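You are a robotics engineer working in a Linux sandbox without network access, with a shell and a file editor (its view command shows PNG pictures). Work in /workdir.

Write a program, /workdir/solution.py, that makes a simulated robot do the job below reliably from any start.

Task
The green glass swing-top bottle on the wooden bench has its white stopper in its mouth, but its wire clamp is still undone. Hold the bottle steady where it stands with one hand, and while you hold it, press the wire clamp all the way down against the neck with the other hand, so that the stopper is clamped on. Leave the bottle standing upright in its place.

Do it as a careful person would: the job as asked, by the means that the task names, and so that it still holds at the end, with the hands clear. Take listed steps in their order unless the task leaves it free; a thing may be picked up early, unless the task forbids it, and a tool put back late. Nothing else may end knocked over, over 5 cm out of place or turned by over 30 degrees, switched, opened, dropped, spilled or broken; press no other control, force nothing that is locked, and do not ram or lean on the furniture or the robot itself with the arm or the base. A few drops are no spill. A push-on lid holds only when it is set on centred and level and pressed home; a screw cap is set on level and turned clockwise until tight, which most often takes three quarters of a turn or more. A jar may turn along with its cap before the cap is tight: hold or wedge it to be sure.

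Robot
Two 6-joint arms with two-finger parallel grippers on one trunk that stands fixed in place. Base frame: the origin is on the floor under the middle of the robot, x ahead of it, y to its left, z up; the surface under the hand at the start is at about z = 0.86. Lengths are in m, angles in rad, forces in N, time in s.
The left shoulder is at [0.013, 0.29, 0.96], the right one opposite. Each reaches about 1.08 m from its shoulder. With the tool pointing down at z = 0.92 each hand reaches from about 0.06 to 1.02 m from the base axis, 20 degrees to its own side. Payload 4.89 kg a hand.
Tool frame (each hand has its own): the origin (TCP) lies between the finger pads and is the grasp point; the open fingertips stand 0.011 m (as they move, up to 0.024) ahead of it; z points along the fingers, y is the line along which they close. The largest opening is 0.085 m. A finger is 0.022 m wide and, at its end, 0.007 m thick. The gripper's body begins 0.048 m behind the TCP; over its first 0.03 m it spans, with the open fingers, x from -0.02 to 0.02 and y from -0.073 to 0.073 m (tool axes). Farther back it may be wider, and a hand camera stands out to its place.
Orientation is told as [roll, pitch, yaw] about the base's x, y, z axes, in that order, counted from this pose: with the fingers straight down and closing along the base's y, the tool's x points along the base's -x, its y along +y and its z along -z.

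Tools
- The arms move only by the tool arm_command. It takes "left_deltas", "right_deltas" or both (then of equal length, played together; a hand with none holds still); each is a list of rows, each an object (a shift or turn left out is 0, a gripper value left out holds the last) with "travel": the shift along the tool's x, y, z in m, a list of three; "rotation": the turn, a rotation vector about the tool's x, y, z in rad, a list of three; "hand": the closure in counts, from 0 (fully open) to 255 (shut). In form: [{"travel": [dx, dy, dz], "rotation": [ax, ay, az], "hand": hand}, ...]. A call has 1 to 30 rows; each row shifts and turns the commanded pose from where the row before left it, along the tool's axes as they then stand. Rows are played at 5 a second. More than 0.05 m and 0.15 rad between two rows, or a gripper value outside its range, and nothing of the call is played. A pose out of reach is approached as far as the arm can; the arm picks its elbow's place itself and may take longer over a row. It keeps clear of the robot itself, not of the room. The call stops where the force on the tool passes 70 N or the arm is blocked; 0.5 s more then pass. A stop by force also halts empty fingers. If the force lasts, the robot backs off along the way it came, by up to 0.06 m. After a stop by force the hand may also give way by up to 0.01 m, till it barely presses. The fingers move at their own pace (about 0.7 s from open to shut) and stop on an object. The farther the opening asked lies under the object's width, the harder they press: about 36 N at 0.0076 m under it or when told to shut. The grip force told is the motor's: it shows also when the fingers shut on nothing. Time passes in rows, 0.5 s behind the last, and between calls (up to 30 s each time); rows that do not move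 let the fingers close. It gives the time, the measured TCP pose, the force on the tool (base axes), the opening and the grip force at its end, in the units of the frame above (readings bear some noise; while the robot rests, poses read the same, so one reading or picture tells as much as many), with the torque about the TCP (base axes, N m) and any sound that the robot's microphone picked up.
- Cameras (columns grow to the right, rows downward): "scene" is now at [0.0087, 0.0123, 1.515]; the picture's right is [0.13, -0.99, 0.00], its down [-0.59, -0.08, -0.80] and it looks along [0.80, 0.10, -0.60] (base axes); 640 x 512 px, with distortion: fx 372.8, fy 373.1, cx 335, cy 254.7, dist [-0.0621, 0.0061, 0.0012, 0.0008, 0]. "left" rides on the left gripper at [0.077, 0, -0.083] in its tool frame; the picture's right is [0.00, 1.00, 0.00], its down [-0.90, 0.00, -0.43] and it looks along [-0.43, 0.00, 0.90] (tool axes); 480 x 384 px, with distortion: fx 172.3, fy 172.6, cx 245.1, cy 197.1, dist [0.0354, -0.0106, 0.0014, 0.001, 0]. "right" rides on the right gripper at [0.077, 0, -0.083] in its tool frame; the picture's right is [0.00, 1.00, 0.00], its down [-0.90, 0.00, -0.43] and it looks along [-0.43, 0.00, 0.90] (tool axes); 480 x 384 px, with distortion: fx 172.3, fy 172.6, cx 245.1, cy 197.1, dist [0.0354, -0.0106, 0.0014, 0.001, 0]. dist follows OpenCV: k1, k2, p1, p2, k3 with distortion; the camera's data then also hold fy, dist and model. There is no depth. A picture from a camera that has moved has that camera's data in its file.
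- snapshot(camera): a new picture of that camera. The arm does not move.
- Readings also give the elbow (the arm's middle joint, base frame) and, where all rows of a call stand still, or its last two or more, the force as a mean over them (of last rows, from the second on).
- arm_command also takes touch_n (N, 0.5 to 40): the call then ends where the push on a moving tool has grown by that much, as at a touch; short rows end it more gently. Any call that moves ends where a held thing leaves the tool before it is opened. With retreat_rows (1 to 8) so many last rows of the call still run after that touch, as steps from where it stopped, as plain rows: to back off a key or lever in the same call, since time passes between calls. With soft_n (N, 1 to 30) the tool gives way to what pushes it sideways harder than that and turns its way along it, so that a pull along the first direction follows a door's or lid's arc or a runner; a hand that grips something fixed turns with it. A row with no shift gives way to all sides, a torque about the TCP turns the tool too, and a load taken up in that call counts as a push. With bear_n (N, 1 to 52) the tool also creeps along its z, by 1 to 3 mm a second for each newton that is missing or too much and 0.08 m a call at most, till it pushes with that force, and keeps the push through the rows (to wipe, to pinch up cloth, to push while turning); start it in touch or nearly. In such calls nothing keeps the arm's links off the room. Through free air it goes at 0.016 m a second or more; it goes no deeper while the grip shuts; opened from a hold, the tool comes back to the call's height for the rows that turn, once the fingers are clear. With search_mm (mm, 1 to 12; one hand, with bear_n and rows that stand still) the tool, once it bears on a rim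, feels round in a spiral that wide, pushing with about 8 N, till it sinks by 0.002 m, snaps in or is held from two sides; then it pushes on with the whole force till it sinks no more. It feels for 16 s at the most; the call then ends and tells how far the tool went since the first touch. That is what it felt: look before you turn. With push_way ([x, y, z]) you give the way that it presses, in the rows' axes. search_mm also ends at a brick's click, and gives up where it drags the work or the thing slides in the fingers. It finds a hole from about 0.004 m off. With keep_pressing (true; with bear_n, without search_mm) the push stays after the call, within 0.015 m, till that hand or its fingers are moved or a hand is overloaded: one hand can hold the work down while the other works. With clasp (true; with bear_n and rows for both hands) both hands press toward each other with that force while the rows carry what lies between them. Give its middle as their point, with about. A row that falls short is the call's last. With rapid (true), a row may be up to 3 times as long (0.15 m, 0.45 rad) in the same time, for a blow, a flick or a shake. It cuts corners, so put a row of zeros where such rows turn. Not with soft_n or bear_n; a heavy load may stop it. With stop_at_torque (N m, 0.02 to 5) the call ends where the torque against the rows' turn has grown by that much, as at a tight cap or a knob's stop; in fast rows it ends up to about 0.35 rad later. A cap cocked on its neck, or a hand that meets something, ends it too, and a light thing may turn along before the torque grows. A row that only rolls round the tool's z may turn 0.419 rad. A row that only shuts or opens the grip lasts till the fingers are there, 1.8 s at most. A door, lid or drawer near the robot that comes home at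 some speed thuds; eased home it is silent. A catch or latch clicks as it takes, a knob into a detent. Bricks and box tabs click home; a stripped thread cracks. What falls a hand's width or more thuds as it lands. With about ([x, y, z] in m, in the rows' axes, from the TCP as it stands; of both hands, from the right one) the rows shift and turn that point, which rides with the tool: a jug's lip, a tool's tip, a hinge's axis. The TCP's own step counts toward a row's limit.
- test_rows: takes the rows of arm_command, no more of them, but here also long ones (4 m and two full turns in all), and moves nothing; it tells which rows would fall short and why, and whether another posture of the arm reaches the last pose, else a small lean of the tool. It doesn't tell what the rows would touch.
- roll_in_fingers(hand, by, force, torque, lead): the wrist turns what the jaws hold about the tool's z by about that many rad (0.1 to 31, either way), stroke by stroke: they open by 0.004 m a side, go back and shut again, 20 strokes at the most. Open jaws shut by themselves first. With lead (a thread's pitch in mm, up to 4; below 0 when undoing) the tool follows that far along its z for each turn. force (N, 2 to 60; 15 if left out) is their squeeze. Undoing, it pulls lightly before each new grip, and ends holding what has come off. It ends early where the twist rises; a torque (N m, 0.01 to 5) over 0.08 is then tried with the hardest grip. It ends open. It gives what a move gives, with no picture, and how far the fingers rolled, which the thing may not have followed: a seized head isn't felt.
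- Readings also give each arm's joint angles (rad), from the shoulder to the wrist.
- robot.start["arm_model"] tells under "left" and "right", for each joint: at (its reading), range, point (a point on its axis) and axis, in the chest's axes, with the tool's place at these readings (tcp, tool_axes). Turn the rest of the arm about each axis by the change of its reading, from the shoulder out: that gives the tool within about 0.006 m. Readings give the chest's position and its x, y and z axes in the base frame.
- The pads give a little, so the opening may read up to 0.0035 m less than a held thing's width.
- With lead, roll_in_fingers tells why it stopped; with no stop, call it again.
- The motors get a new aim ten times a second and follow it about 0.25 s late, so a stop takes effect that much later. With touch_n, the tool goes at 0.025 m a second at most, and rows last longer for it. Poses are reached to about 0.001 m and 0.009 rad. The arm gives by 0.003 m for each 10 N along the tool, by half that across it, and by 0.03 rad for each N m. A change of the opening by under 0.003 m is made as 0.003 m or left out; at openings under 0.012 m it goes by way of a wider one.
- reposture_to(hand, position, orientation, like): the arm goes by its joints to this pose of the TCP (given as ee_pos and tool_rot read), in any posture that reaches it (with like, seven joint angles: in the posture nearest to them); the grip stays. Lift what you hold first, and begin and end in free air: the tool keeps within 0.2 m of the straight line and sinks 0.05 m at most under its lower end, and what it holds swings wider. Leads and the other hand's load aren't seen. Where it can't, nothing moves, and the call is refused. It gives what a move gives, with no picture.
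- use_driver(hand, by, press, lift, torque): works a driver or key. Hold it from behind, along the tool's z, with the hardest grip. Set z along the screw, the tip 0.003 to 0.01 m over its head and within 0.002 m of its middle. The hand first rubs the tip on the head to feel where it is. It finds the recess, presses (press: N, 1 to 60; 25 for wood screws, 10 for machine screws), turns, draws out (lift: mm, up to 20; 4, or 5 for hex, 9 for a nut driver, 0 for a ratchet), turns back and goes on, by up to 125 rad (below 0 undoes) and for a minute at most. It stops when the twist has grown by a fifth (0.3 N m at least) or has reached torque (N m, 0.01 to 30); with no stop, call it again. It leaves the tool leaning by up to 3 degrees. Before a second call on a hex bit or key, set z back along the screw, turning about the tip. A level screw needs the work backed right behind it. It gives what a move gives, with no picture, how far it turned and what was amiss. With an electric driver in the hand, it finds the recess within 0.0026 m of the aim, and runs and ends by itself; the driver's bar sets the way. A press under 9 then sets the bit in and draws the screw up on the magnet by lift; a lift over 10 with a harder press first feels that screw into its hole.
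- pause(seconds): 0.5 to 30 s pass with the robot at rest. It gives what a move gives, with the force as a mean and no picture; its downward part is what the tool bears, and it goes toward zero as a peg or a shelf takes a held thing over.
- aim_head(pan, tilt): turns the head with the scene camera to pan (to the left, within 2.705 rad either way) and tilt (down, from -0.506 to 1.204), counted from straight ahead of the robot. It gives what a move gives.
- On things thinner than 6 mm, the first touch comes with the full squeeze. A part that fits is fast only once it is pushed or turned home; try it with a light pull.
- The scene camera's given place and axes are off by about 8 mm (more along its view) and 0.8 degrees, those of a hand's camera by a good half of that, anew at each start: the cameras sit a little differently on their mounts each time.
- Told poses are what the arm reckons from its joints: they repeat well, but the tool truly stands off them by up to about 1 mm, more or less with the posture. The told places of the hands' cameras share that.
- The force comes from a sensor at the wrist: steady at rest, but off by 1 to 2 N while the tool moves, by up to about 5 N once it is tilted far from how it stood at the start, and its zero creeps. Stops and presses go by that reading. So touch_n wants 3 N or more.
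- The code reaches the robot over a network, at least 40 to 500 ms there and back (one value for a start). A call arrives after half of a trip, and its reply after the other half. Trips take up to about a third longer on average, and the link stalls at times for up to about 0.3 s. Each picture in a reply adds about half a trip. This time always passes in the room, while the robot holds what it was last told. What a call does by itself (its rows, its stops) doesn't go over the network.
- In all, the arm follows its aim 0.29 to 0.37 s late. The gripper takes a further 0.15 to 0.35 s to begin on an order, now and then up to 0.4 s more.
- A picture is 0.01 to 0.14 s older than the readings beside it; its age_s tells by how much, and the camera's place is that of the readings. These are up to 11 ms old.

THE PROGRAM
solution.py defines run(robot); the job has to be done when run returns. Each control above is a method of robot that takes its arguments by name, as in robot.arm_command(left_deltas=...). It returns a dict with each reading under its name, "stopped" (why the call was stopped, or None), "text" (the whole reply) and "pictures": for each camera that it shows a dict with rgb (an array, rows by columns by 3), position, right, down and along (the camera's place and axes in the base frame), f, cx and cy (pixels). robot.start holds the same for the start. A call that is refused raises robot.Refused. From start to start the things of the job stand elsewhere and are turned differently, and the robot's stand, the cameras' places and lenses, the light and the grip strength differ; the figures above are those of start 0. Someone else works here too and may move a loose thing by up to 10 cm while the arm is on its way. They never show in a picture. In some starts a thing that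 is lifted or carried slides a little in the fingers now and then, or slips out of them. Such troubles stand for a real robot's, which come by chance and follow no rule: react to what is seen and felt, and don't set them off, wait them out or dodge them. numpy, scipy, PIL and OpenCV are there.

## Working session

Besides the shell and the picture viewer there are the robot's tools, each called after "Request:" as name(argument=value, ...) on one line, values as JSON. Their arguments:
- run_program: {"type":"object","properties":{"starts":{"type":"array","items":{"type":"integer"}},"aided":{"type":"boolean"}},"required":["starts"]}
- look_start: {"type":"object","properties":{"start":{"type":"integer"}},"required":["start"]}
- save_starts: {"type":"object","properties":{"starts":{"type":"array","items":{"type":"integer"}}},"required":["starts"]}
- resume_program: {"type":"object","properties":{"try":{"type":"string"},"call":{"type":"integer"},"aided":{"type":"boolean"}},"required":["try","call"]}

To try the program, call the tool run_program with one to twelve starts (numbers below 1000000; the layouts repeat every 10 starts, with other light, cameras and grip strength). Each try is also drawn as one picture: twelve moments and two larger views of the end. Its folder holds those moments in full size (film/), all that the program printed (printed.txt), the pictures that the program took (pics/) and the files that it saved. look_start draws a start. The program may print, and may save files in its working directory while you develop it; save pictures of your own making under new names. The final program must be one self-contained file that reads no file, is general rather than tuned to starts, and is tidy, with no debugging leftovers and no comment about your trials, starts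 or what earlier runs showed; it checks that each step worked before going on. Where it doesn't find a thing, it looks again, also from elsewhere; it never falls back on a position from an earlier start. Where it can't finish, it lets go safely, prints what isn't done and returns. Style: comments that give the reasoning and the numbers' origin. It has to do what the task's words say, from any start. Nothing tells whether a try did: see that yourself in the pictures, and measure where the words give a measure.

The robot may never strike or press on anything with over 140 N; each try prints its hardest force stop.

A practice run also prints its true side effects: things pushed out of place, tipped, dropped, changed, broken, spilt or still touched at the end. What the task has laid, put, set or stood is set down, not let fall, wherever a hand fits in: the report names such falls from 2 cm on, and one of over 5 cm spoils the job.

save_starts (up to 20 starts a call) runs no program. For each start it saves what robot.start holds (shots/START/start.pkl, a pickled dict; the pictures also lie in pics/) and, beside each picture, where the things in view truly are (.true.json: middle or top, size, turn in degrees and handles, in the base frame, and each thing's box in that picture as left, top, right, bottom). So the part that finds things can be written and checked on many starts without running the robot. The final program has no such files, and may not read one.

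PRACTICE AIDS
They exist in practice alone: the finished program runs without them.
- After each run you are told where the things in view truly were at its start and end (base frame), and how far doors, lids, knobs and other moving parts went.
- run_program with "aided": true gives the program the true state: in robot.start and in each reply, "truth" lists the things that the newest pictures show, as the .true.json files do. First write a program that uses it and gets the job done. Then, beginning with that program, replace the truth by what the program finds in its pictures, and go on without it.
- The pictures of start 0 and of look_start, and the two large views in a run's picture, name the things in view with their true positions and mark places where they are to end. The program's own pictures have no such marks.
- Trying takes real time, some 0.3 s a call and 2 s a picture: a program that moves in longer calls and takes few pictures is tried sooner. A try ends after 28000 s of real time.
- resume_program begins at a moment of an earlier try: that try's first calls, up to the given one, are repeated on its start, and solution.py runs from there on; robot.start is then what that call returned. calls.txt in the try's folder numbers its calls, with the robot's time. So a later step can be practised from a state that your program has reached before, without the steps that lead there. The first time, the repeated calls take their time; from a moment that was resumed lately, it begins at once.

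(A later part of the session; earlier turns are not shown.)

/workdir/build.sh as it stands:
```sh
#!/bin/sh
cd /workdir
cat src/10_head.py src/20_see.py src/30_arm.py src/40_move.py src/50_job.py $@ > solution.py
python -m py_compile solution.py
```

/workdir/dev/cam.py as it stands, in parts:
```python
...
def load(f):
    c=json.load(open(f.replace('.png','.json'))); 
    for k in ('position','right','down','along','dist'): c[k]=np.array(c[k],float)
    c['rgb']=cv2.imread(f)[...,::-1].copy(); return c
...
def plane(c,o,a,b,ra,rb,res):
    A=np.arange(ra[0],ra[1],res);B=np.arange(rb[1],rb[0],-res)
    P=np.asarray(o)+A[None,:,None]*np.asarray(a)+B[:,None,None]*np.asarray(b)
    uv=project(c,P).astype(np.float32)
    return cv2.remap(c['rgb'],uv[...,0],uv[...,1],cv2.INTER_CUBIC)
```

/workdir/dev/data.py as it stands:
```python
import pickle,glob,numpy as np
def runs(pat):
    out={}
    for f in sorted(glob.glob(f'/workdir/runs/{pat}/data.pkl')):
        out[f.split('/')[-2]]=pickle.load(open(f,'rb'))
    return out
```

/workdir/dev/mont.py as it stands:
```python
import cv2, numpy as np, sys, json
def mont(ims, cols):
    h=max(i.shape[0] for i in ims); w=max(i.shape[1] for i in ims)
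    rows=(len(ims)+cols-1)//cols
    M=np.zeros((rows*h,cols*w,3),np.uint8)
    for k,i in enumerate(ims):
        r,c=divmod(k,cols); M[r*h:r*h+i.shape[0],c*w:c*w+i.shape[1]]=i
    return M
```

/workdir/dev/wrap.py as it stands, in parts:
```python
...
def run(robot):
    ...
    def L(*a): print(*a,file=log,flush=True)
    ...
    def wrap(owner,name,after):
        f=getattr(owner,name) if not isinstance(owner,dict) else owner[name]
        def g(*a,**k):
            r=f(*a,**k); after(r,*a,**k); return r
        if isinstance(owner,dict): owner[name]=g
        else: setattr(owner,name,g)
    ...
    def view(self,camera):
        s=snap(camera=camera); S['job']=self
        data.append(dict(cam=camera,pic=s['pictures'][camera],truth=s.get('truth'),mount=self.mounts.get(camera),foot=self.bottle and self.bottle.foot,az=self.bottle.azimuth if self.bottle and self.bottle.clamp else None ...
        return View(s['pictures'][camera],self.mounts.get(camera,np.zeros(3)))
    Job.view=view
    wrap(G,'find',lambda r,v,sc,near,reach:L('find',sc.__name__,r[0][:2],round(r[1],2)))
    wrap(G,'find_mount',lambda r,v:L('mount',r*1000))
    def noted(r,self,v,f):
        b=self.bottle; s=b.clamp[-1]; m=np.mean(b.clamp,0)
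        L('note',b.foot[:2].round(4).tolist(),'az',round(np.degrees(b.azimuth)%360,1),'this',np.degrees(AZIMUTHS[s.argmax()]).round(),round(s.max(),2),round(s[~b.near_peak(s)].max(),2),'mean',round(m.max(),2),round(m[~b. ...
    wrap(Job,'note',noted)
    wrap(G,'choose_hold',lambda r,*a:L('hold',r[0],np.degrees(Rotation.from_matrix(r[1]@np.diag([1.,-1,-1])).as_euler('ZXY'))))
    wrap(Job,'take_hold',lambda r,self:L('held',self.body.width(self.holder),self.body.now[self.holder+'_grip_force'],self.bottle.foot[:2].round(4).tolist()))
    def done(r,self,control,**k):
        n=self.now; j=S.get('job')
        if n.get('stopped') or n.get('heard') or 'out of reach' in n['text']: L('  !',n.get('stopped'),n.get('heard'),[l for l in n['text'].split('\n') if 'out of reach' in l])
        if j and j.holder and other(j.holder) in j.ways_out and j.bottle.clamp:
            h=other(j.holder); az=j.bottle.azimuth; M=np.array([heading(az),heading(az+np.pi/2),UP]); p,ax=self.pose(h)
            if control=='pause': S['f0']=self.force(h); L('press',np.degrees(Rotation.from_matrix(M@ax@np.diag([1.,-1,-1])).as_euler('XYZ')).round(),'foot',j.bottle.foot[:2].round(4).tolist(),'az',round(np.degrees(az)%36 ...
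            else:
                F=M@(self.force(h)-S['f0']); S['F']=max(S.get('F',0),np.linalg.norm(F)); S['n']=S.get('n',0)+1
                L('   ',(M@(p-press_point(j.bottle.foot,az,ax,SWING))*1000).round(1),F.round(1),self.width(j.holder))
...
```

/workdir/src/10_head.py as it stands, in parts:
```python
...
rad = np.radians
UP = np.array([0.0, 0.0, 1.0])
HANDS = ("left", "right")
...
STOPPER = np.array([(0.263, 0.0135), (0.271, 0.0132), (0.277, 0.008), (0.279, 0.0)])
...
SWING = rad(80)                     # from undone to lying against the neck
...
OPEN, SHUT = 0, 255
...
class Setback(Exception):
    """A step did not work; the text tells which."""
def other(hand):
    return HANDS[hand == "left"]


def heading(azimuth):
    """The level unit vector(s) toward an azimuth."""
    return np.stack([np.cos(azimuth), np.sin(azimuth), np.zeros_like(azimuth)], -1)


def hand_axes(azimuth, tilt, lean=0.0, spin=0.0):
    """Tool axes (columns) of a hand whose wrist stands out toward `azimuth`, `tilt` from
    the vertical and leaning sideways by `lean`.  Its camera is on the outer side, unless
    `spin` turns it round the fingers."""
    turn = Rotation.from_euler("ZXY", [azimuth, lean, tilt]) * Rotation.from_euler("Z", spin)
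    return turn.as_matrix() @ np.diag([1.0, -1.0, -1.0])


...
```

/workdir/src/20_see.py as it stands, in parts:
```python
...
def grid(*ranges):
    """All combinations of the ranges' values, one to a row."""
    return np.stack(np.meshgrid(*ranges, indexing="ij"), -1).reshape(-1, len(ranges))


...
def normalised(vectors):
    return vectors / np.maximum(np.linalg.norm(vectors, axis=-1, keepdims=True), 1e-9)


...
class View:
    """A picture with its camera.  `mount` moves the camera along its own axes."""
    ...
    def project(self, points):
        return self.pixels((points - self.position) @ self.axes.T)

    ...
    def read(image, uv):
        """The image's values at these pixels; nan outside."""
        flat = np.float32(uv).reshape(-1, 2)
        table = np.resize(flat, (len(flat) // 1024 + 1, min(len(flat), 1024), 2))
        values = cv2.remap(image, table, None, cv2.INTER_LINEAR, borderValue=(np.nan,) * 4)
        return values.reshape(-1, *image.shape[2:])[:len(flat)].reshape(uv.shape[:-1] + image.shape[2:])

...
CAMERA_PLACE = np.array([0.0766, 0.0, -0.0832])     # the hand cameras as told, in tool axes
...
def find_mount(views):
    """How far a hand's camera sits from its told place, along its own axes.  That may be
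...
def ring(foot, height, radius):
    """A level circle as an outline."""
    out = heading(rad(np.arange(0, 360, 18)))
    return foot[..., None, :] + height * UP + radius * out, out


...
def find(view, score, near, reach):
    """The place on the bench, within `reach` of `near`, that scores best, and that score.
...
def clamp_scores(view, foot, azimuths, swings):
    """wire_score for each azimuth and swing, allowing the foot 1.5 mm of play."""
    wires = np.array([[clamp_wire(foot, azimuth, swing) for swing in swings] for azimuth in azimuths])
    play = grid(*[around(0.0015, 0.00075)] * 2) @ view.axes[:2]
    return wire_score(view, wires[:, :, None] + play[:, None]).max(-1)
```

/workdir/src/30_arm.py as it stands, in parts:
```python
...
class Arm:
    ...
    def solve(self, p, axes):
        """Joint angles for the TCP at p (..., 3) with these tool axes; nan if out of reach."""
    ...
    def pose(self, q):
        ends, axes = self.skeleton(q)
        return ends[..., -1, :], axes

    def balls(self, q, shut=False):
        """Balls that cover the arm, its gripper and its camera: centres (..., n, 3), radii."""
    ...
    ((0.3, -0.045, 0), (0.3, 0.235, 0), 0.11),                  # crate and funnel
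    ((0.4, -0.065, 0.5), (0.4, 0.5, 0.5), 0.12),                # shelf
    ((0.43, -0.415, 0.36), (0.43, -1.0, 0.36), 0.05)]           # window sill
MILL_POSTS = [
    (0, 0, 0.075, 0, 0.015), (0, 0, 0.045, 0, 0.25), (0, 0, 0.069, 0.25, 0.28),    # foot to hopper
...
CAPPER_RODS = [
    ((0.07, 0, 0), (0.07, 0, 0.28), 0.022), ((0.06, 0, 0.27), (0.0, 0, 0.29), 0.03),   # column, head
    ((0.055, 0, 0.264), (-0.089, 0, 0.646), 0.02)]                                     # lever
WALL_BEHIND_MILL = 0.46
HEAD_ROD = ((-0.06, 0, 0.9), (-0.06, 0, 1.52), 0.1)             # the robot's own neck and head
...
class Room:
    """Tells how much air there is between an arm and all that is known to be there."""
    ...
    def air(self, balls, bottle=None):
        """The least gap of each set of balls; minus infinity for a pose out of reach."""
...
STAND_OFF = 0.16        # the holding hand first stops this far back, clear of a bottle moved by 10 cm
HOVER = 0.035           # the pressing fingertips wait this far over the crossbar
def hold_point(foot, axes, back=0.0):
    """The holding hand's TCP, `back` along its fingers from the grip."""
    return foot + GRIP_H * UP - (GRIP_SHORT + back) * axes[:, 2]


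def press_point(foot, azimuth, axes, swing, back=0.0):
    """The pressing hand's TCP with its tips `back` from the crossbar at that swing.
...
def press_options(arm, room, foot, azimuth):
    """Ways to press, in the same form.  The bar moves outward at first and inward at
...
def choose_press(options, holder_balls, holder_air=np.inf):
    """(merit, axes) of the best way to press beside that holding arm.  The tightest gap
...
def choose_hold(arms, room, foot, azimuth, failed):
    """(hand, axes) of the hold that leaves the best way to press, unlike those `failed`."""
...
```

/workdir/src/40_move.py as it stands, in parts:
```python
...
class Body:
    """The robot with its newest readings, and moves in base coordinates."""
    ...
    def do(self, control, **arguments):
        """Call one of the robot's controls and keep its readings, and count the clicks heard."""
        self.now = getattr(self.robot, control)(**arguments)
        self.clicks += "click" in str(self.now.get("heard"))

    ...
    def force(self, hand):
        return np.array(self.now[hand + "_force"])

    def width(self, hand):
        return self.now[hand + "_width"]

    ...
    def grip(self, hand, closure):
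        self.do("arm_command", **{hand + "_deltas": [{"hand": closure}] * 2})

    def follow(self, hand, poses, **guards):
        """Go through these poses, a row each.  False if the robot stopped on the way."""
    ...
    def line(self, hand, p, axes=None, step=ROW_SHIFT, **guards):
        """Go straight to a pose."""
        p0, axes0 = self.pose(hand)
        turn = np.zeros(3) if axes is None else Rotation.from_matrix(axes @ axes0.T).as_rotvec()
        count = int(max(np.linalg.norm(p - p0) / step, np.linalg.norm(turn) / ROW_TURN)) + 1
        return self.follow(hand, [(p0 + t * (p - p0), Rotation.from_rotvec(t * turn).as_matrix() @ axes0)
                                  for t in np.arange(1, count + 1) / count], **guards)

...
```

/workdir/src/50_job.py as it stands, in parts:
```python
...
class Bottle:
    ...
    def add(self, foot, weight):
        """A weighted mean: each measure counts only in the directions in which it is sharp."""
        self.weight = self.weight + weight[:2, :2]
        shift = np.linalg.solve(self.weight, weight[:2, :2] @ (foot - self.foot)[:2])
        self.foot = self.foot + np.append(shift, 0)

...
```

Request:
run_program(starts=[20,21,24,29])

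```text
start 20: the program ran to its end; ended at 80 s after 34 calls; force stops 0; side effects: none; picture: runs/008_start20/film.png
truly, at the start (base frame, m): swing-top bottle middle [0.663, -0.019, 0.99], turned -156.0 degrees; bottle wire bail middle [0.673, -0.042, 1.107], turned to 80.0 degrees (shut 0.0, open 80.0); bottle capper lever middle [0.666, -0.3, 1.315], turned to 0.0 degrees (shut 0.0, open 73.0); bottle stopper middle [0.663, -0.019, 1.128], turned to 0.0 degrees (shut 0.0, open 115.0); tomato mill crank middle [0.588, 0.196, 0.962], turned to 0.0 degrees (shut 0.0, open 360.0); crown cap middle [0.342, -0.16, 0.863], turned 169.0 degrees
truly, at the end (base frame, m): swing-top bottle middle [0.663, -0.018, 0.99], turned -155.0 degrees; bottle wire bail middle [0.672, -0.035, 1.07], turned to -0.0 degrees (shut 0.0, open 80.0); bottle capper lever middle [0.666, -0.3, 1.315], turned to 0.0 degrees (shut 0.0, open 73.0)
truly, parts that move: bottle wire bail turns from 0 (shut) to 80 (open) degrees: 80 at the start, -0 to 80 on the way, -0 at the end; bottle capper lever turns from 0 (shut) to 73 (open) degrees: 0 at the start, 0 to 0 on the way, 0 at the end; bottle stopper turns from 0 (shut) to 115 (open) degrees: 0 at the start, 0 to 0.1 on the way, 0.1 at the end; tomato mill crank turns from 0 (shut) to 360 (open) degrees: 0 at the start, 0 to 0 on the way, 0 at the end; radio tuning knob turns from 0 (shut) to 270 (open) degrees: 0 at the start, 0 to 0 on the way, 0 at the end; radio volume knob turns from 0 (shut) to 270 (open) degrees: 0 at the start, 0 to 0 on the way, 0 at the end; second bench drawer slides from 0 (shut) to 328 (open) mm: 0 at the start, 0 to 0 on the way, 0 at the end; first bench drawer slides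 from 0 (shut) to 328 (open) mm: 0 at the start, 0 to 0 on the way, 0 at the end
The clamp is home.
F 16 steps 6

start 21: the program ran to its end; ended at 76 s after 33 calls; force stops 0; side effects: none; picture: runs/008_start21/film.png
truly, at the start (base frame, m): swing-top bottle middle [0.747, -0.007, 0.99], turned 85.0 degrees; bottle wire bail middle [0.722, -0.005, 1.107], turned to 80.0 degrees (shut 0.0, open 80.0); bottle capper lever middle [0.666, -0.3, 1.315], turned to 0.0 degrees (shut 0.0, open 73.0); tomato mill crank middle [0.588, 0.196, 0.962], turned to 0.0 degrees (shut 0.0, open 360.0); bottle stopper middle [0.747, -0.007, 1.128], turned to 0.0 degrees (shut 0.0, open 115.0)
truly, at the end (base frame, m): swing-top bottle middle [0.748, -0.008, 0.99], turned 84.0 degrees; bottle wire bail middle [0.728, -0.006, 1.07], turned to -0.0 degrees (shut 0.0, open 80.0); bottle capper lever middle [0.666, -0.3, 1.315], turned to 0.0 degrees (shut 0.0, open 73.0)
truly, parts that move: bottle wire bail turns from 0 (shut) to 80 (open) degrees: 80 at the start, -0 to 80 on the way, -0 at the end; bottle capper lever turns from 0 (shut) to 73 (open) degrees: 0 at the start, 0 to 0 on the way, 0 at the end; tomato mill crank turns from 0 (shut) to 360 (open) degrees: 0 at the start, 0 to 0 on the way, 0 at the end; bottle stopper turns from 0 (shut) to 115 (open) degrees: 0 at the start, 0 to 0 on the way, 0 at the end; radio tuning knob turns from 0 (shut) to 270 (open) degrees: 0 at the start, 0 to 0 on the way, 0 at the end; radio volume knob turns from 0 (shut) to 270 (open) degrees: 0 at the start, 0 to 0 on the way, 0 at the end; second bench drawer slides from 0 (shut) to 328 (open) mm: 0 at the start, 0 to 0 on the way, 0 at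 the end
The clamp is home.
F 12 steps 5

start 24: the program ran to its end; ended at 93 s after 37 calls; force stops 0; side effects: none; picture: runs/008_start24/film.png
truly, at the start (base frame, m): swing-top bottle middle [0.663, -0.07, 0.99], turned 114.0 degrees; bottle wire bail middle [0.64, -0.08, 1.107], turned to 80.0 degrees (shut 0.0, open 80.0); tomato mill crank middle [0.588, 0.146, 0.962], turned to 0.0 degrees (shut 0.0, open 360.0); bottle stopper middle [0.663, -0.07, 1.128], turned to 0.0 degrees (shut 0.0, open 115.0); bottle capper lever middle [0.666, -0.35, 1.315], turned to 0.0 degrees (shut 0.0, open 73.0); crown cap middle [0.482, -0.12, 0.863], turned 140.0 degrees
truly, at the end (base frame, m): swing-top bottle middle [0.664, -0.07, 0.99], turned 116.0 degrees; bottle wire bail middle [0.647, -0.079, 1.07], turned to -0.0 degrees (shut 0.0, open 80.0); bottle capper lever middle [0.666, -0.35, 1.315], turned to 0.0 degrees (shut 0.0, open 73.0)
truly, parts that move: bottle wire bail turns from 0 (shut) to 80 (open) degrees: 80 at the start, -0 to 80 on the way, -0 at the end; tomato mill crank turns from 0 (shut) to 360 (open) degrees: 0 at the start, 0 to 0 on the way, 0 at the end; bottle stopper turns from 0 (shut) to 115 (open) degrees: 0 at the start, 0 to 0.1 on the way, 0.1 at the end; bottle capper lever turns from 0 (shut) to 73 (open) degrees: 0 at the start, 0 to 0 on the way, 0 at the end; radio tuning knob turns from 0 (shut) to 270 (open) degrees: 0 at the start, 0 to 0 on the way, 0 at the end; radio volume knob turns from 0 (shut) to 270 (open) degrees: 0 at the start, 0 to 0 on the way, 0 at the end; second bench drawer slides from 0 (shut) to 328 (open) mm: 0 at the start, 0 to 0 on the way, 0 at the end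; first bench drawer slides from 0 (shut) to 328 (open) mm: 0 at the start, 0 to 0 on the way, 0 at the end
The clamp is home.
F 28 steps 9

start 29: the program ran to its end; ended at 78 s after 33 calls; force stops 0; side effects: none; picture: runs/008_start29/film.png
truly, at the start (base frame, m): swing-top bottle middle [0.677, 0.089, 0.99], turned 30.0 degrees; bottle wire bail middle [0.664, 0.111, 1.107], turned to 80.0 degrees (shut 0.0, open 80.0); bottle stopper middle [0.677, 0.089, 1.128], turned to 0.0 degrees (shut 0.0, open 115.0); tomato mill crank middle [0.588, 0.146, 0.962], turned to 0.0 degrees (shut 0.0, open 360.0); bottle capper lever middle [0.667, -0.35, 1.315], turned to 0.0 degrees (shut 0.0, open 73.0); crown cap middle [0.577, -0.165, 0.863], turned 117.0 degrees; crown cap middle [0.603, -0.12, 0.863], turned 140.0 degrees; sauce dish middle [0.388, 0.52, 0.879], turned -88.0 degrees; crown cap middle [0.595, -0.21, 0.863], turned 169.0 degrees
truly, at the end (base frame, m): swing-top bottle middle [0.677, 0.089, 0.99], turned 30.0 degrees; bottle wire bail middle [0.667, 0.106, 1.07], turned to -0.0 degrees (shut 0.0, open 80.0); bottle capper lever middle [0.667, -0.35, 1.315], turned to 0.0 degrees (shut 0.0, open 73.0)
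truly, parts that move: bottle wire bail turns from 0 (shut) to 80 (open) degrees: 80 at the start, -0 to 80 on the way, -0 at the end; bottle stopper turns from 0 (shut) to 115 (open) degrees: 0 at the start, 0 to 0.1 on the way, 0.1 at the end; tomato mill crank turns from 0 (shut) to 360 (open) degrees: 0 at the start, 0 to 0 on the way, 0 at the end; bottle capper lever turns from 0 (shut) to 73 (open) degrees: 0 at the start, 0 to 0 on the way, 0 at the end; radio tuning knob turns from 0 (shut) to 270 (open) degrees: 0 at the start, 0 to 0 on the way, 0 at the end; radio volume knob turns from 0 (shut) to 270 (open) degrees: 0 at the start, 0 to 0 on the way, 0 at the end; first bench drawer slides from 0 (shut) to 328 (open) mm: 0 at the start, 0 to 0 on the way, 0 at the end
The clamp is home.
F 12 steps 5
```

```bash
cd /workdir; for s in 20 24 29; do echo == $s; cat runs/008_start$s/log.txt | cut -c1-200; done; cat runs/008_start24/calls.txt | tr '\n' ';'
```

```text
== 20
mount [ 0.174 -1.107 -9.267]
mount [-1.932  2.422 -3.662]
find bottle_from_afar [ 0.661 -0.021] 0.54
find mill_score [0.599 0.323] 0.56
find capper_score [ 0.676 -0.299] 0.53
find bottle_from_above [ 0.663 -0.016] 0.54
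find mill_score [0.588 0.319] 0.29
find capper_score [ 0.688 -0.291] 0.58
note [0.6626, -0.0157] az 294.1 this 294.0 0.5 0.18 mean 0.5 0.18 steep 26.0
find bottle_from_above [ 0.662 -0.017] 0.59
note [0.6621, -0.0163] az 295.6 this 297.0 0.54 0.16 mean 0.5 0.17 steep 14.0
hold left [-177.5    0.    70. ]
find glass_score [ 0.67  -0.017] 0.53
find glass_score [ 0.668 -0.019] 0.59
held 0.0713 41.5 [0.6621, -0.0176]
find bottle_from_above [ 0.662 -0.014] 0.52
note [0.6622, -0.0174] az 295.4 this 294.0 0.38 0.2 mean 0.46 0.14 steep 30.0
press [ 24.  12. -25.] foot [0.6622, -0.0174] az 295.4
    [5.3 0.5 5.1] [1.6 0.1 1.3] 0.0713
    [4.8 0.3 4.9] [ 3.1 -0.5  3.8] 0.0713
    [5.2 0.5 3.4] [4.3 1.1 6.8] 0.0713
    [5.1 0.8 3. ] [ 6.3  0.6 10.9] 0.0713
    [4.6 1.1 1.4] [ 5.9  0.5 12.4] 0.0713
  ! None click []
    [3.8 1.1 0.8] [ 6.2  1.5 14.8] 0.0713
== 24
mount [1.129 0.017 8.054]
mount [-2.807  0.924 -2.335]
find bottle_from_afar [ 0.669 -0.068] 0.5
find mill_score [0.589 0.264] 0.47
find capper_score [ 0.706 -0.347] 0.43
find bottle_from_above [ 0.665 -0.07 ] 0.55
find mill_score [0.592 0.257] 0.3
find capper_score [ 0.694 -0.35 ] 0.37
note [0.6648, -0.0696] az 205.8 this 204.0 0.53 0.19 mean 0.53 0.19 steep 16.0
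find bottle_from_above [ 0.663 -0.071] 0.56
note [0.6637, -0.0705] az 205.1 this 201.0 0.56 0.21 mean 0.53 0.18 steep 13.0
hold right [-110.    0.   70.]
find glass_score [ 0.667 -0.068] 0.64
find glass_score [ 0.666 -0.068] 0.63
held 0.0696 31.6 [0.6638, -0.0705]
find bottle_from_above [ 0.664 -0.071] 0.56
note [0.6638, -0.0706] az 204.2 this 204.0 0.57 0.19 mean 0.55 0.17 steep 30.0
press [ 0. 20. -0.] foot [0.6638, -0.0706] az 204.2
    [ 5.  -0.4  4.3] [ 0.5  0.8 -0.2] 0.0691
    [ 4.4 -0.1  3.2] [ 2.3 -0.4  2. ] 0.0691
    [ 4.  -0.1  3. ] [3.7 1.  6.1] 0.0691
    [ 3.9 -0.1  2.7] [4.4 0.5 9.7] 0.0691
    [ 3.6 -0.2  2.6] [ 6.8 -1.6 13.7] 0.0691
    [3.2 0.1 2.4] [ 9.8 -1.2 18.1] 0.0691
    [3.1 0.2 2.2] [10.  -1.9 22. ] 0.0688
    [1.8 0.6 0.9] [10.3 -2.4 23.8] 0.0688
  ! None click []
    [1.4 0.8 0.6] [ 9.2 -1.5 26.2] 0.0688
== 29
mount [-2.411  0.118 -2.569]
mount [-3.965 -3.163 -0.287]
find bottle_from_afar [0.684 0.097] 0.41
find mill_score [0.595 0.275] 0.5
find capper_score [ 0.7   -0.341] 0.5
find bottle_from_above [0.676 0.089] 0.59
find mill_score [0.586 0.266] 0.51
find capper_score [ 0.684 -0.354] 0.65
note [0.6757, 0.0892] az 122.2 this 120.0 0.65 0.25 mean 0.65 0.25 steep 15.0
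find bottle_from_above [0.676 0.09 ] 0.58
note [0.6757, 0.0898] az 121.3 this 120.0 0.45 0.25 mean 0.55 0.22 steep 15.0
hold right [-110.    0.   70.]
find glass_score [0.679 0.091] 0.63
find glass_score [0.678 0.091] 0.61
held 0.0707 27.8 [0.6766, 0.0894]
find bottle_from_above [0.675 0.087] 0.49
note [0.6763, 0.0886] az 120.0 this 117.0 0.63 0.32 mean 0.57 0.2 steep 14.0
press [   0.   12. -180.] foot [0.6763, 0.0886] az 120.0
    [5.3 0.4 5.4] [ 0.1 -0.5  0.4] 0.0707
    [ 5.4 -0.   3.1] [ 0.2 -0.1  2. ] 0.0707
    [5.1 0.1 2.6] [ 1.6 -0.9  5.7] 0.0707
    [4.1 0.1 1.4] [-0.2 -1.7  9.1] 0.0707
  ! None click []
    [3.5 0.1 1.1] [ 0.1 -0.  12. ] 0.0707
1 2.7 s arm_command;2 4.8 s arm_command;3 5.2 s snapshot;4 6.2 s snapshot;5 8.4 s aim_head;6 8.9 s snapshot;7 14.6 s arm_command;8 15.1 s snapshot;9 18.6 s arm_command;10 19.0 s snapshot;11 24.9 s arm_command;12 30.2 s arm_command;13 30.7 s snapshot;14 36.0 s arm_command;15 36.5 s snapshot;16 40.3 s arm_command;17 43.0 s arm_command;18 47.8 s arm_command;19 48.3 s snapshot;20 50.9 s arm_command;21 54.0 s arm_command;22 55.4 s pause;23 60.5 s arm_command;24 61.9 s arm_command;25 63.4 s arm_command;26 64.9 s arm_command;27 66.3 s arm_command;28 67.8 s arm_command;29 69.4 s arm_command;30 70.9 s arm_command;31 72.5 s arm_command;32 74.4 s arm_command;33 77.2 s arm_command;34 83.5 s arm_command;35 85.4 s arm_command;36 88.0 s arm_command;37 93.1 s arm_command;
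```

View /workdir/runs/008_start24/film.png

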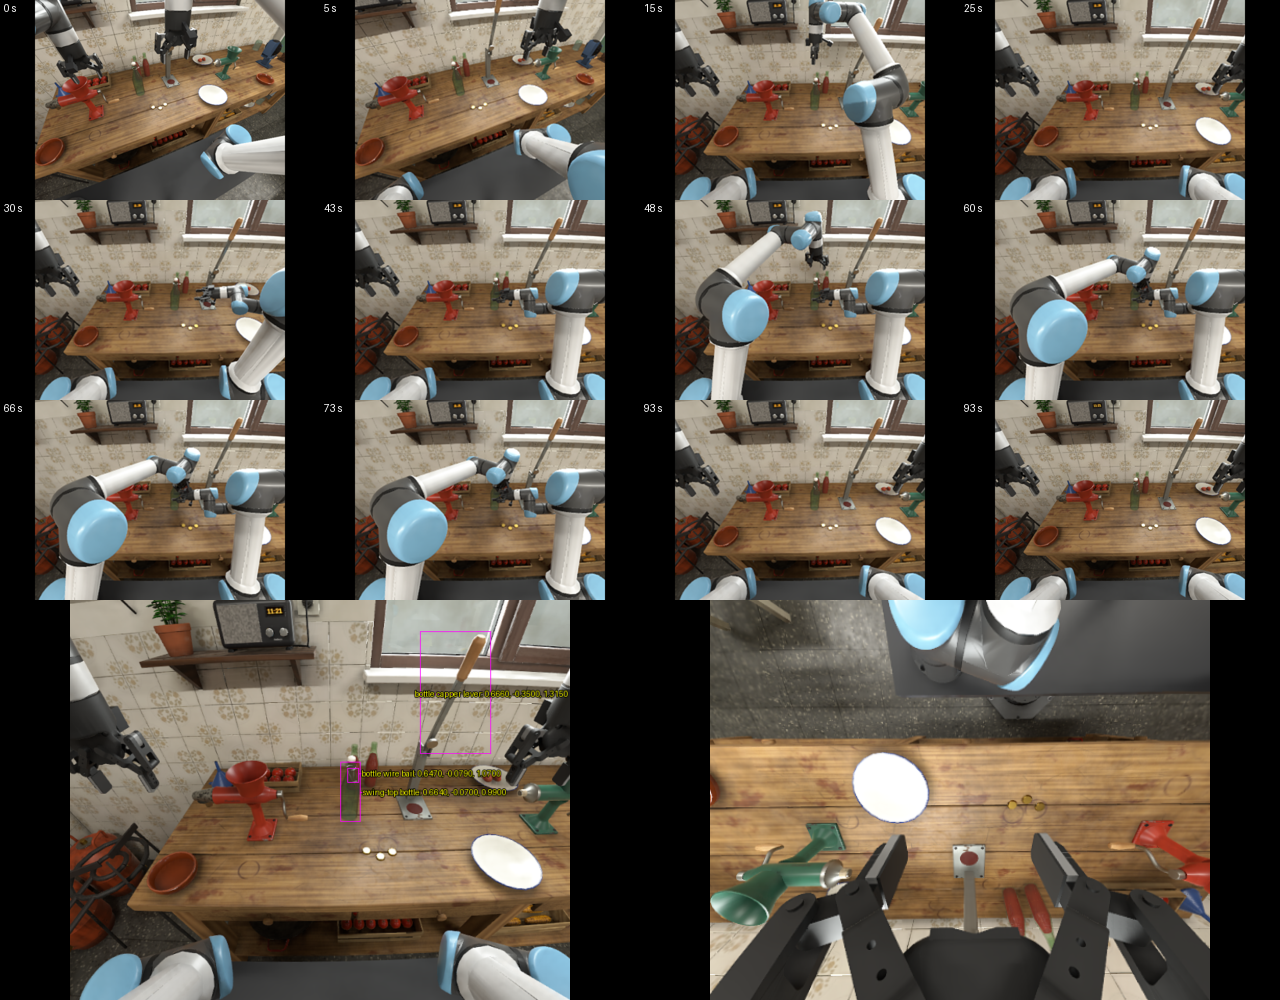

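```bash
cd /workdir; python - <<'E'
import json,glob,sys
sys.path.insert(0,'dev')
from data import *
seen={}
for n,r in runs('00[45]_*').items():
    T=r['data'][-1]['truth']; pc=T['bottle capper lever']['pivot']
    for k,o in T.items():
        if 'centre' in o and k not in('crown cap',): seen.setdefault(k,set()).add((round(o['centre'][0]-pc[0]+.055,2),round(o['centre'][1]-pc[1],2),round(o['centre'][2]-.86,2),str(o.get('size')),str(o.get('pivot') and np.round(np.subtract(o['pivot'],[pc[0]-.055,pc[1],.86]),3))))
for k,v in seen.items():
    if 'bottle' not in k or 'tomato' in k: print(k,list(v)[:3])
E
cat > dev/v_teal.py <<'E'
import sys,time,pickle; sys.path.insert(0,'dev')
from mont import *
for f in ('10_head','20_see','30_arm'): exec(open(f'src/{f}.py').read())
D=pickle.load(open('runs/008_start24/data.pkl','rb')); ims=[]
mill=np.array([.588,.269,.86]); cap=np.array([.683,-.35,.86])
room=Room(mill,cap)
for d in D[:3]+D[3:4]:
    if d['cam']=='left' and d is D[0]: continue
    v=View(d['pic'],d['mount'] if d['mount'] is not None else (0,0,0)); k=1.5 if d['cam']=='scene' else 2
    im=cv2.resize(d['pic']['rgb'],None,fx=k,fy=k,interpolation=cv2.INTER_CUBIC)
    P=[]
    for a,b,r in room.rods[1:]:
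        a,b=np.array(a),np.array(b)
        for t in np.linspace(0,1,12):
            c=a+t*(b-a); s=normalised(np.cross(c-v.position,b-a)); P+=[c+r*s,c-r*s]
    for f,r,lo,hi in room.posts: P+=list(ring(f,hi,r)[0])+list(ring(f,lo,r)[0])
    for u in v.project(np.array(P)): cv2.circle(im,tuple(int(x) for x in (u+.5)*k),1,(0,255,255),-1)
    ims.append(im)
cv2.imwrite('view/m.png',mont(ims[:2],2)[...,::-1])
E
python dev/v_teal.py
```

```text
tomato mill crank [(-0.1, 0.5, 0.1, 'None', '[-0.095  0.534  0.18 ]'), (-0.09, 0.5, 0.1, 'None', '[-0.095  0.534  0.18 ]')]
open tomato bottle [(0.16, 0.25, 0.11, '[0.059, 0.062, 0.224]', 'None'), (0.18, 0.16, 0.11, '[0.059, 0.062, 0.224]', 'None')]
radio tuning knob [(0.23, 0.5, 0.62, 'None', '[0.235 0.502 0.616]'), (0.23, 0.5, 0.62, 'None', '[0.235 0.501 0.616]')]
radio cord [(0.3, 0.44, 0.6, 'None', 'None')]
radio volume knob [(0.23, 0.55, 0.62, 'None', '[0.235 0.548 0.616]')]
first bench drawer [(-0.21, 0.56, -0.13, 'None', 'None')]
second bench drawer [(-0.21, -0.01, -0.13, 'None', 'None')]
ripe tomato [(0.19, 0.55, 0.03, '[0.054, 0.054, 0.048]', 'None'), (0.19, 0.62, 0.03, '[0.054, 0.054, 0.048]', 'None'), (0.26, 0.62, 0.03, '[0.054, 0.054, 0.048]', 'None')]
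radio [(0.28, 0.6, 0.66, '[0.26, 0.086, 0.192]', 'None')]
tomato tray [(0.22, 0.65, 0.03, '[0.3, 0.17, 0.06]', 'None'), (0.23, 0.65, 0.03, '[0.3, 0.17, 0.06]', 'None')]
sauce dish [(-0.29, 0.87, 0.02, '[0.15, 0.15, 0.037]', 'None')]
radio plug [(0.33, 0.42, 0.7, '[0.034, 0.034, 0.042]', 'None')]
```

View /workdir/view/m.png

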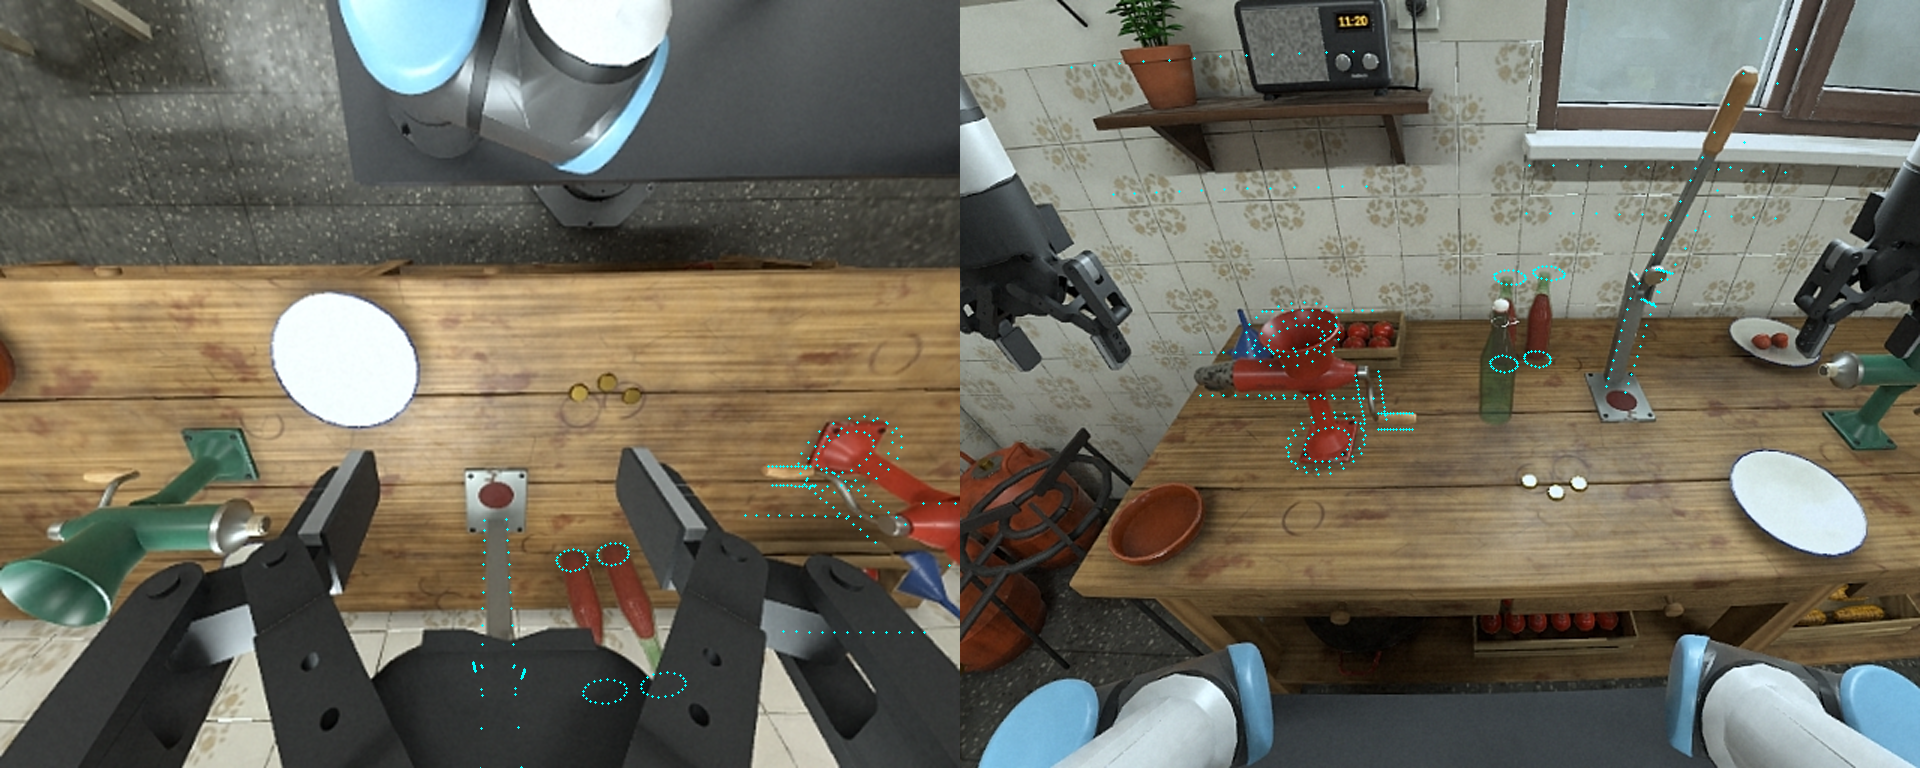

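```bash
cd /workdir; python - <<'E'
import sys,pickle,numpy as np; sys.path.insert(0,'dev'); import cam
D=pickle.load(open('runs/008_start24/data.pkl','rb'))
def C(d):
    c=dict(d['pic'])
    for k in ('position','right','down','along','dist'): c[k]=np.array(c[k],float)
    return c
h,s=C(D[1]),C(D[2]); cap=np.array([.683,-.35,.86])
def tri(a,b):
    A=np.zeros((3,3)); y=np.zeros(3)
    for c,uv in ((h,a),(s,b)):
        d=cam.ray(c,[uv])[0]; M=np.eye(3)-np.outer(d,d); A+=M; y+=M@c['position']
    return (np.linalg.solve(A,y)-cap).round(3)
print(tri((131,262),(868/1.5,370/1.5)),tri((110,227),(898/1.5,430/1.5)))
d=cam.ray(h,[(27,295)])[0]
for z in (.22,.25,.28): print((h['position']+d*(.86+z-h['position'][2])/d[2]-cap).round(3))
E
```

```text
[-0.087 -0.319  0.172] [-0.1   -0.466  0.026]
[-0.038 -0.571  0.22 ]
[-0.08  -0.515  0.25 ]
[-0.122 -0.459  0.28 ]
```

```bash
cd /workdir; python - <<'E'
p='src/30_arm.py'; s=open(p).read()
s=s.replace('''    ((0.4, -0.065, 0.5), (0.4, 0.5, 0.5), 0.12),                # shelf
''','''    ((0.4, -0.065, 0.5), (0.4, 0.5, 0.5), 0.12),                # shelf
    ((0.41, -0.09, 0.66), (0.41, 0.35, 0.66), 0.12),            # radio and plant on it
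''')
s=s.replace('''    ((0.07, 0, 0), (0.07, 0, 0.28), 0.022), ((0.06, 0, 0.27), (0.0, 0, 0.29), 0.03),   # column, head
    ((0.055, 0, 0.264), (-0.089, 0, 0.646), 0.02)]                                     # lever
''','''    ((0.07, 0, 0), (0.07, 0, 0.28), 0.022),                     # column
    ((0.06, 0, 0.27), (0, 0, 0.29), 0.03),                      # head
    ((0.055, 0, 0.264), (-0.089, 0, 0.646), 0.02),              # lever
    ((-0.1, -0.475, 0), (-0.1, -0.475, 0.25), 0.07),            # the green mill beside it
    ((-0.1, -0.34, 0.175), (-0.1, -0.55, 0.175), 0.04)]         # and its barrel
''')
open(p,'w').write(s)
E
cat > src/50_job.py <<'E'


# ----------------------------------------------------------------------------------
# The job
# ----------------------------------------------------------------------------------

# Parked hands are high, near the shoulders and out of the scene camera's way.
PARK = {"left": np.array([0.3, 0.36, 1.3]), "right": np.array([0.3, -0.36, 1.3])}
DOWN = hand_axes(np.pi, 0.0)
# Where the stopper is to be, in tool axes, for a first wide look and for close ones.
WIDE, CLOSE = np.array([0.01, 0.0, 0.13]), np.array([0.035, 0.0, 0.075])
SEEN = 0.29         # a shape scores 0.35 to 0.7 on its thing, and under 0.27 on the rest of the bench
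MOVED = 0.15        # how far to search for a bottle: 10 cm if it was moved, and the cameras' errors
AZIMUTHS = rad(np.arange(0, 360, 3))
SWINGS = np.linspace(0, SWING, 5)
MOST_PUSH = 58      # a catch takes up to 40 N, and the fingers push some 35 degrees off its way
ATTEMPTS = 4


class Bottle:
    """Where the bottle stands and where its clamp points, from all looks since it last moved."""

    def __init__(self, foot):
        self.foot, self.weight = foot, 1e-3 * np.eye(2)
        self.clamp = []         # for each look, the clamp's score at all AZIMUTHS

    def add(self, foot, weight):
        """A weighted mean: each measure counts only in the directions in which it is sharp."""
        self.weight = self.weight + weight[:2, :2]
        shift = np.linalg.solve(self.weight, weight[:2, :2] @ (foot - self.foot)[:2])
        self.foot = self.foot + np.append(shift, 0)

    def peak(self):
        """The mean scores, and which azimuths belong to the highest."""
        scores = np.mean(self.clamp, 0)
        return scores, np.cos(AZIMUTHS - AZIMUTHS[scores.argmax()]) > np.cos(rad(25))

    def azimuth(self):
        scores, near = self.peak()
        top = np.maximum(scores[near] - 0.85 * scores.max(), 0)
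        return np.angle(top @ np.exp(1j * AZIMUTHS[near]))

    def clamp_is_plain(self):
        """Whether one azimuth stands out from all others, over two looks at least."""
        if len(self.clamp) < 2:
            return False
        scores, near = self.peak()
        return scores.max() > max(SEEN, 1.3 * scores[~near].max())


class Job:
    def __init__(self, robot):
        self.robot, self.body = robot, Body(robot)
        self.mounts = {}
        self.bottle = self.mill = self.capper = None
        self.lenses = []        # from where the bottle has been looked down on
        self.holder = None      # the hand that is closed on the bottle
        self.ways_out = {}      # for a hand at the bottle: where it first has to go back to
        self.failed_holds = []
        self.pressed = self.latched = False

    def view(self, camera):
        picture = self.robot.snapshot(camera=camera)["pictures"][camera]
        return View(picture, self.mounts.get(camera, np.zeros(3)))

    def travel(self, hand, p, axes):
        self.body.travel(hand, p, axes, self.bottle.foot if self.bottle else None)

    def withdraw(self, hand):
        """Take that hand straight back from the bottle, if it is there, and open it."""
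        if hand == self.holder:
            self.open(hand)
            self.holder = None
        if hand in self.ways_out:
            # Rows count from the commanded pose, which a push leaves deeper than the
            # measured one, so a second move may be needed.
            for _ in range(2):
                if np.linalg.norm(self.body.pose(hand)[0] - self.ways_out[hand]) > 0.005:
                    self.body.line(hand, self.ways_out[hand], step=0.02)
            del self.ways_out[hand]
        self.open(hand)

    def open(self, hand):
        for _ in range(3):
            if self.body.width(hand) > 0.083:
                return
            self.body.grip(hand, OPEN)
        raise Setback(f"the {hand} hand does not open")

    def park(self, hand):
        self.withdraw(hand)
        if np.linalg.norm(self.body.pose(hand)[0] - PARK[hand]) > 0.01:
            self.travel(hand, PARK[hand], DOWN)

    def clear_hands(self):
        """The holding hand is the last to leave, and leaves even if the other is stuck."""
        first, last = sorted(HANDS, key=lambda hand: hand == self.holder)
        try:
            self.park(first)
        finally:
            self.park(last)

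    def measure_mounts(self):
        for hand in HANDS:
            if hand not in self.mounts:
                self.mounts[hand] = find_mount([View(self.robot.start["pictures"][hand]), self.view(hand)])

    def look_over_bench(self):
        """Find the bottle, the mill and the capper roughly, turning the head as far as needed."""
        scores = (bottle_from_afar, mill_score, capper_score)
        best = [(None, -np.inf)] * 3
        for pan, tilt in ((0.0, 0.7), (0.45, 0.7), (-0.45, 0.7), (0.0, 0.9)):
            self.body.do("aim_head", pan=pan, tilt=tilt)
            view = self.view("scene")
            best = [max(old, find(view, score, 0.65 * heading(pan), 0.45), key=lambda found: found[1])
                    for old, score in zip(best, scores)]
            if min(score for _, score in best) > SEEN:
                break
        # Even a faint find is taken: a close look checks the bottle, and it does no harm to
        # keep away from a mill that is not there.
        self.bottle, self.mill, self.capper = Bottle(best[0][0]), best[1][0], best[2][0]
        self.body.room = Room(self.mill, self.capper)

    def go_and_look(self, hands, spot):
        """Take the best of these hands over the bottle: (hand, its view).  Steep looks
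        are best, and each should come from another side than the two before it."""
        ways = grid(rad(np.arange(75, 286, 15)), rad(np.arange(0, 49, 8)))
        axes = np.array([hand_axes(*way) for way in ways])
        points = self.bottle.foot + STOPPER[1, 0] * UP - axes @ spot
        dislike = 0.04 * ways[:, 1] + 0.003 * np.abs(ways[:, 0] - np.pi)
        for lens in self.lenses[-2:]:
            apart = np.linalg.norm((points + axes @ CAMERA_PLACE - lens)[:, :2], axis=1)
            dislike += 0.5 * np.maximum(0.06 - apart, 0)
        airs = np.array([self.body.air(hand, self.body.arms[hand].solve(points, axes), self.bottle.foot)
                         for hand in hands])
        if airs.max() < 0.02:
            raise Setback("no hand can get a look at the bottle")
        merit = np.where(airs >= 0.02, np.minimum(airs, 0.05) - dislike, -np.inf)
        h, i = np.unravel_index(merit.argmax(), merit.shape)
        self.travel(hands[h], points[i], axes[i])
        view = self.view(hands[h])
        self.lenses.append(view.position)
        return hands[h], view

    def note(self, view, reach):
        """Add a look from above to what is known.  Gives the clamp's scores by azimuth
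        and swing, or None if the bottle is not seen."""
        foot, score = find(view, bottle_from_above, self.bottle.foot, reach)
        if score < SEEN:
            return None
        # A hand's camera is good to 2 or 3 mm across its line of sight; a bottle that is
        # 1 cm off has been moved, and may have been turned.
        sight = normalised(foot + STOPPER[1, 0] * UP - view.position)
        across = np.eye(3) - np.outer(sight, sight)
        if np.linalg.norm(across @ (foot - self.bottle.foot)) > 0.01:
            self.bottle = Bottle(foot)
        self.bottle.add(foot, across)
        scores = clamp_scores(view, foot, AZIMUTHS, SWINGS if self.pressed else SWINGS[:1])
        self.bottle.clamp.append(scores.max(1))
        return scores

    def survey(self):
        """Find the bottle and its clamp exactly."""
        hand, view = self.go_and_look(HANDS, WIDE)
        # The scene camera is off by up to 2.5 cm on the bench; this view is much better.
        mill, mill_seen = find(view, mill_score, self.mill, 0.04)
        capper, capper_seen = find(view, capper_score, self.capper, 0.04)
        self.body.room = Room(mill if mill_seen > SEEN else self.mill,
                              capper if capper_seen > SEEN else self.capper)
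        seen = self.note(view, MOVED)
        for _ in range(4):
            seen = self.note(self.go_and_look([hand], WIDE if seen is None else CLOSE)[1], MOVED)
            if seen is not None and self.bottle.clamp_is_plain():
                self.park(hand)
                return
        raise Setback("the bottle and its clamp are not to be seen")

    def take_hold(self):
        """Come in from the side, with a look before each step: the open fingers have only
        6 mm to spare on either side, and a push too light to feel would tip the bottle."""
        body, bottle = self.body, self.bottle
        hand, axes = choose_hold(body.arms, body.room, bottle.foot, bottle.azimuth(), self.failed_holds)
        self.failed_holds.append((hand, axes))      # should the job start anew, another is chosen
        self.travel(hand, hold_point(bottle.foot, axes, STAND_OFF), axes)
        self.ways_out[hand] = body.pose(hand)[0]
        sideways = np.outer(axes[:, 1], axes[:, 1])
        for back in (0.1, 0.05, 0.0):
            foot, score = find(self.view(hand), glass_score, bottle.foot, MOVED)
            if score < SEEN or np.linalg.norm(foot - bottle.foot) > 0.016:
                self.failed_holds.pop()
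                if score > SEEN:
                    self.bottle = Bottle(foot)
                raise Setback("the bottle is no longer where it was")
            bottle.add(foot, sideways)
            if not body.line(hand, hold_point(bottle.foot, axes, back), touch_n=5):
                raise Setback("the holding hand met something on its way in")
        self.holder = hand
        body.grip(hand, SHUT)
        self.check_hold()
        bottle.add(body.pose(hand)[0], 10 * sideways)   # the fingers have centred it
        self.ways_out[hand] = body.pose(hand)[0] - STAND_OFF * axes[:, 2]

    def check_hold(self):
        """The body is 72 mm thick; the pads give and tilt, so they may read some mm less."""
        if not 0.056 < self.body.width(self.holder) < 0.077 or self.body.now[self.holder + "_grip_force"] < 10:
            raise Setback("the bottle is not firm in the holding hand")

    def press(self, hand, outward):
        """Follow the crossbar down its arc, `outward` of where it is thought to be, and
        push it home.  True if it clicked."""
        body, azimuth = self.body, self.bottle.azimuth()
        foot = self.bottle.foot + outward * heading(azimuth)
        merit, axes = choose_press(press_options(body.arms[hand], body.room, foot, azimuth),
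                                   body.balls(self.holder))
        if np.isinf(merit):
            raise Setback("there is no room to press the clamp")
        body.grip(hand, SHUT)
        hover, home = press_point(foot, azimuth, axes, 0.0, HOVER), press_point(foot, azimuth, axes, SWING)
        self.travel(hand, hover, axes)
        body.do("pause", seconds=0.5)
        self.check_hold()
        self.ways_out[hand], self.pressed = hover, True
        free, clicks = body.force(hand), body.clicks
        # The clamp swings loosely until its last few degrees.
        body.follow(hand, [(press_point(foot, azimuth, axes, 0.0, back), axes) for back in (0.02, 0.01)]
                    + [(press_point(foot, azimuth, axes, swing), axes) for swing in rad(np.arange(0, 73, 6))],
                    touch_n=10)
        # Then it takes a firm push, in its own plane.  The arms give, so that a step of
        # 2.5 mm adds only 3 or 4 N.  Fingers that are far from home are not on the bar:
        # something else has stopped them, or they have slipped past it.
        along_bar = heading(azimuth + np.pi / 2)
        push = normalised(axes[:, 2] - (axes[:, 2] @ along_bar) * along_bar)
        for _ in range(30):
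            if (body.clicks > clicks or np.linalg.norm(body.force(hand) - free) > MOST_PUSH
                    or not -0.02 < (body.pose(hand)[0] - home) @ push < 0.012):
                break
            self.check_hold()
            body.do("arm_command", **{hand + "_deltas": [{"travel": (0.0025 * push @ axes).tolist()}, {}]})
        self.withdraw(hand)
        return body.clicks > clicks

    def clamp_stands_out(self, hand):
        """Look down on the held bottle: whether its clamp is plainly still undone."""
        for _ in range(3):
            scores = self.note(self.go_and_look([hand], CLOSE)[1], 0.03)
            if scores is not None and self.bottle.clamp_is_plain():
                by_swing = scores[self.bottle.peak()[1]].max(0)
                return by_swing[0] > max(SEEN, 1.5 * by_swing[-1])
        raise Setback("the clamp of the held bottle is not to be seen")

    def clamp_down(self):
        """The last 4 degrees do not show in a picture, so the click tells that the clamp is
        home, and a picture that it was the clamp.  A miss is tried again, first a little
        farther in, then farther out."""
        hand = other(self.holder)
        self.clamp_stands_out(hand)
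        for outward in (0.0, -0.004, 0.004):
            self.latched = self.press(hand, outward)
            if self.clamp_stands_out(hand):
                self.latched = False
            if self.latched:
                return
        raise Setback("the clamp did not click home")

    def check_standing(self):
        """The shape fits only an upright bottle.  The scene camera's error is allowed for."""
        for pan in (0.0, 0.3, -0.3):
            self.body.do("aim_head", pan=np.arctan2(*self.bottle.foot[1::-1]) + pan, tilt=0.7)
            if find(self.view("scene"), bottle_from_afar, self.bottle.foot, 0.04)[1] > SEEN:
                return
        raise Setback("the bottle is not seen standing in its place")


def run(robot):
    job, trouble = Job(robot), None
    for _ in range(ATTEMPTS):
        try:
            job.clear_hands()
            if not job.latched:
                job.measure_mounts()
                job.look_over_bench()
                job.survey()
                job.take_hold()
                job.clamp_down()
                job.clear_hands()
            job.check_standing()
            print("Done: the clamp is home and the bottle stands in its place.")
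            return
        except (Setback, robot.Refused) as setback:
            trouble = setback
            print("Setback:", setback)
    try:
        job.clear_hands()
    except (Setback, robot.Refused) as setback:
        print("Not done: the hands are not clear:", setback)
    print("Not done: the clamp is " + ("home, but" if job.latched else "not pressed home:"), trouble)
E
python - <<'E'
p='/workdir/dev/wrap.py'; s=open(p).read()
s=s.replace("az=self.bottle.azimuth if","az=self.bottle.azimuth() if").replace("az=j.bottle.azimuth;","az=j.bottle.azimuth();")
a=s.index("    def noted"); b=s.index("    wrap(Job,'note'")
s=s[:a]+'''    def noted(r,self,v,reach):
        if r is None: return L('note None')
        b=self.bottle; s=b.clamp[-1]; m,near=b.peak()
        L('note',b.foot[:2].round(4).tolist(),'az',round(np.degrees(b.azimuth())%360,1),'this',np.degrees(AZIMUTHS[s.argmax()]).round(),r[near].max(0).round(2),round(s[~near].max(),2),'mean',round(m.max(),2),round(m[~near].max(),2),'steep',np.degrees(np.arccos(-normalised(b.foot+.27*UP-v.position)[2])).round(),'side',round(np.degrees(np.arctan2(*(v.position-b.foot)[1::-1])-b.azimuth())%360))
'''+s[b:]
open(p,'w').write(s)
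E
./build.sh dev/wrap.py
```

```text
(no output)
```

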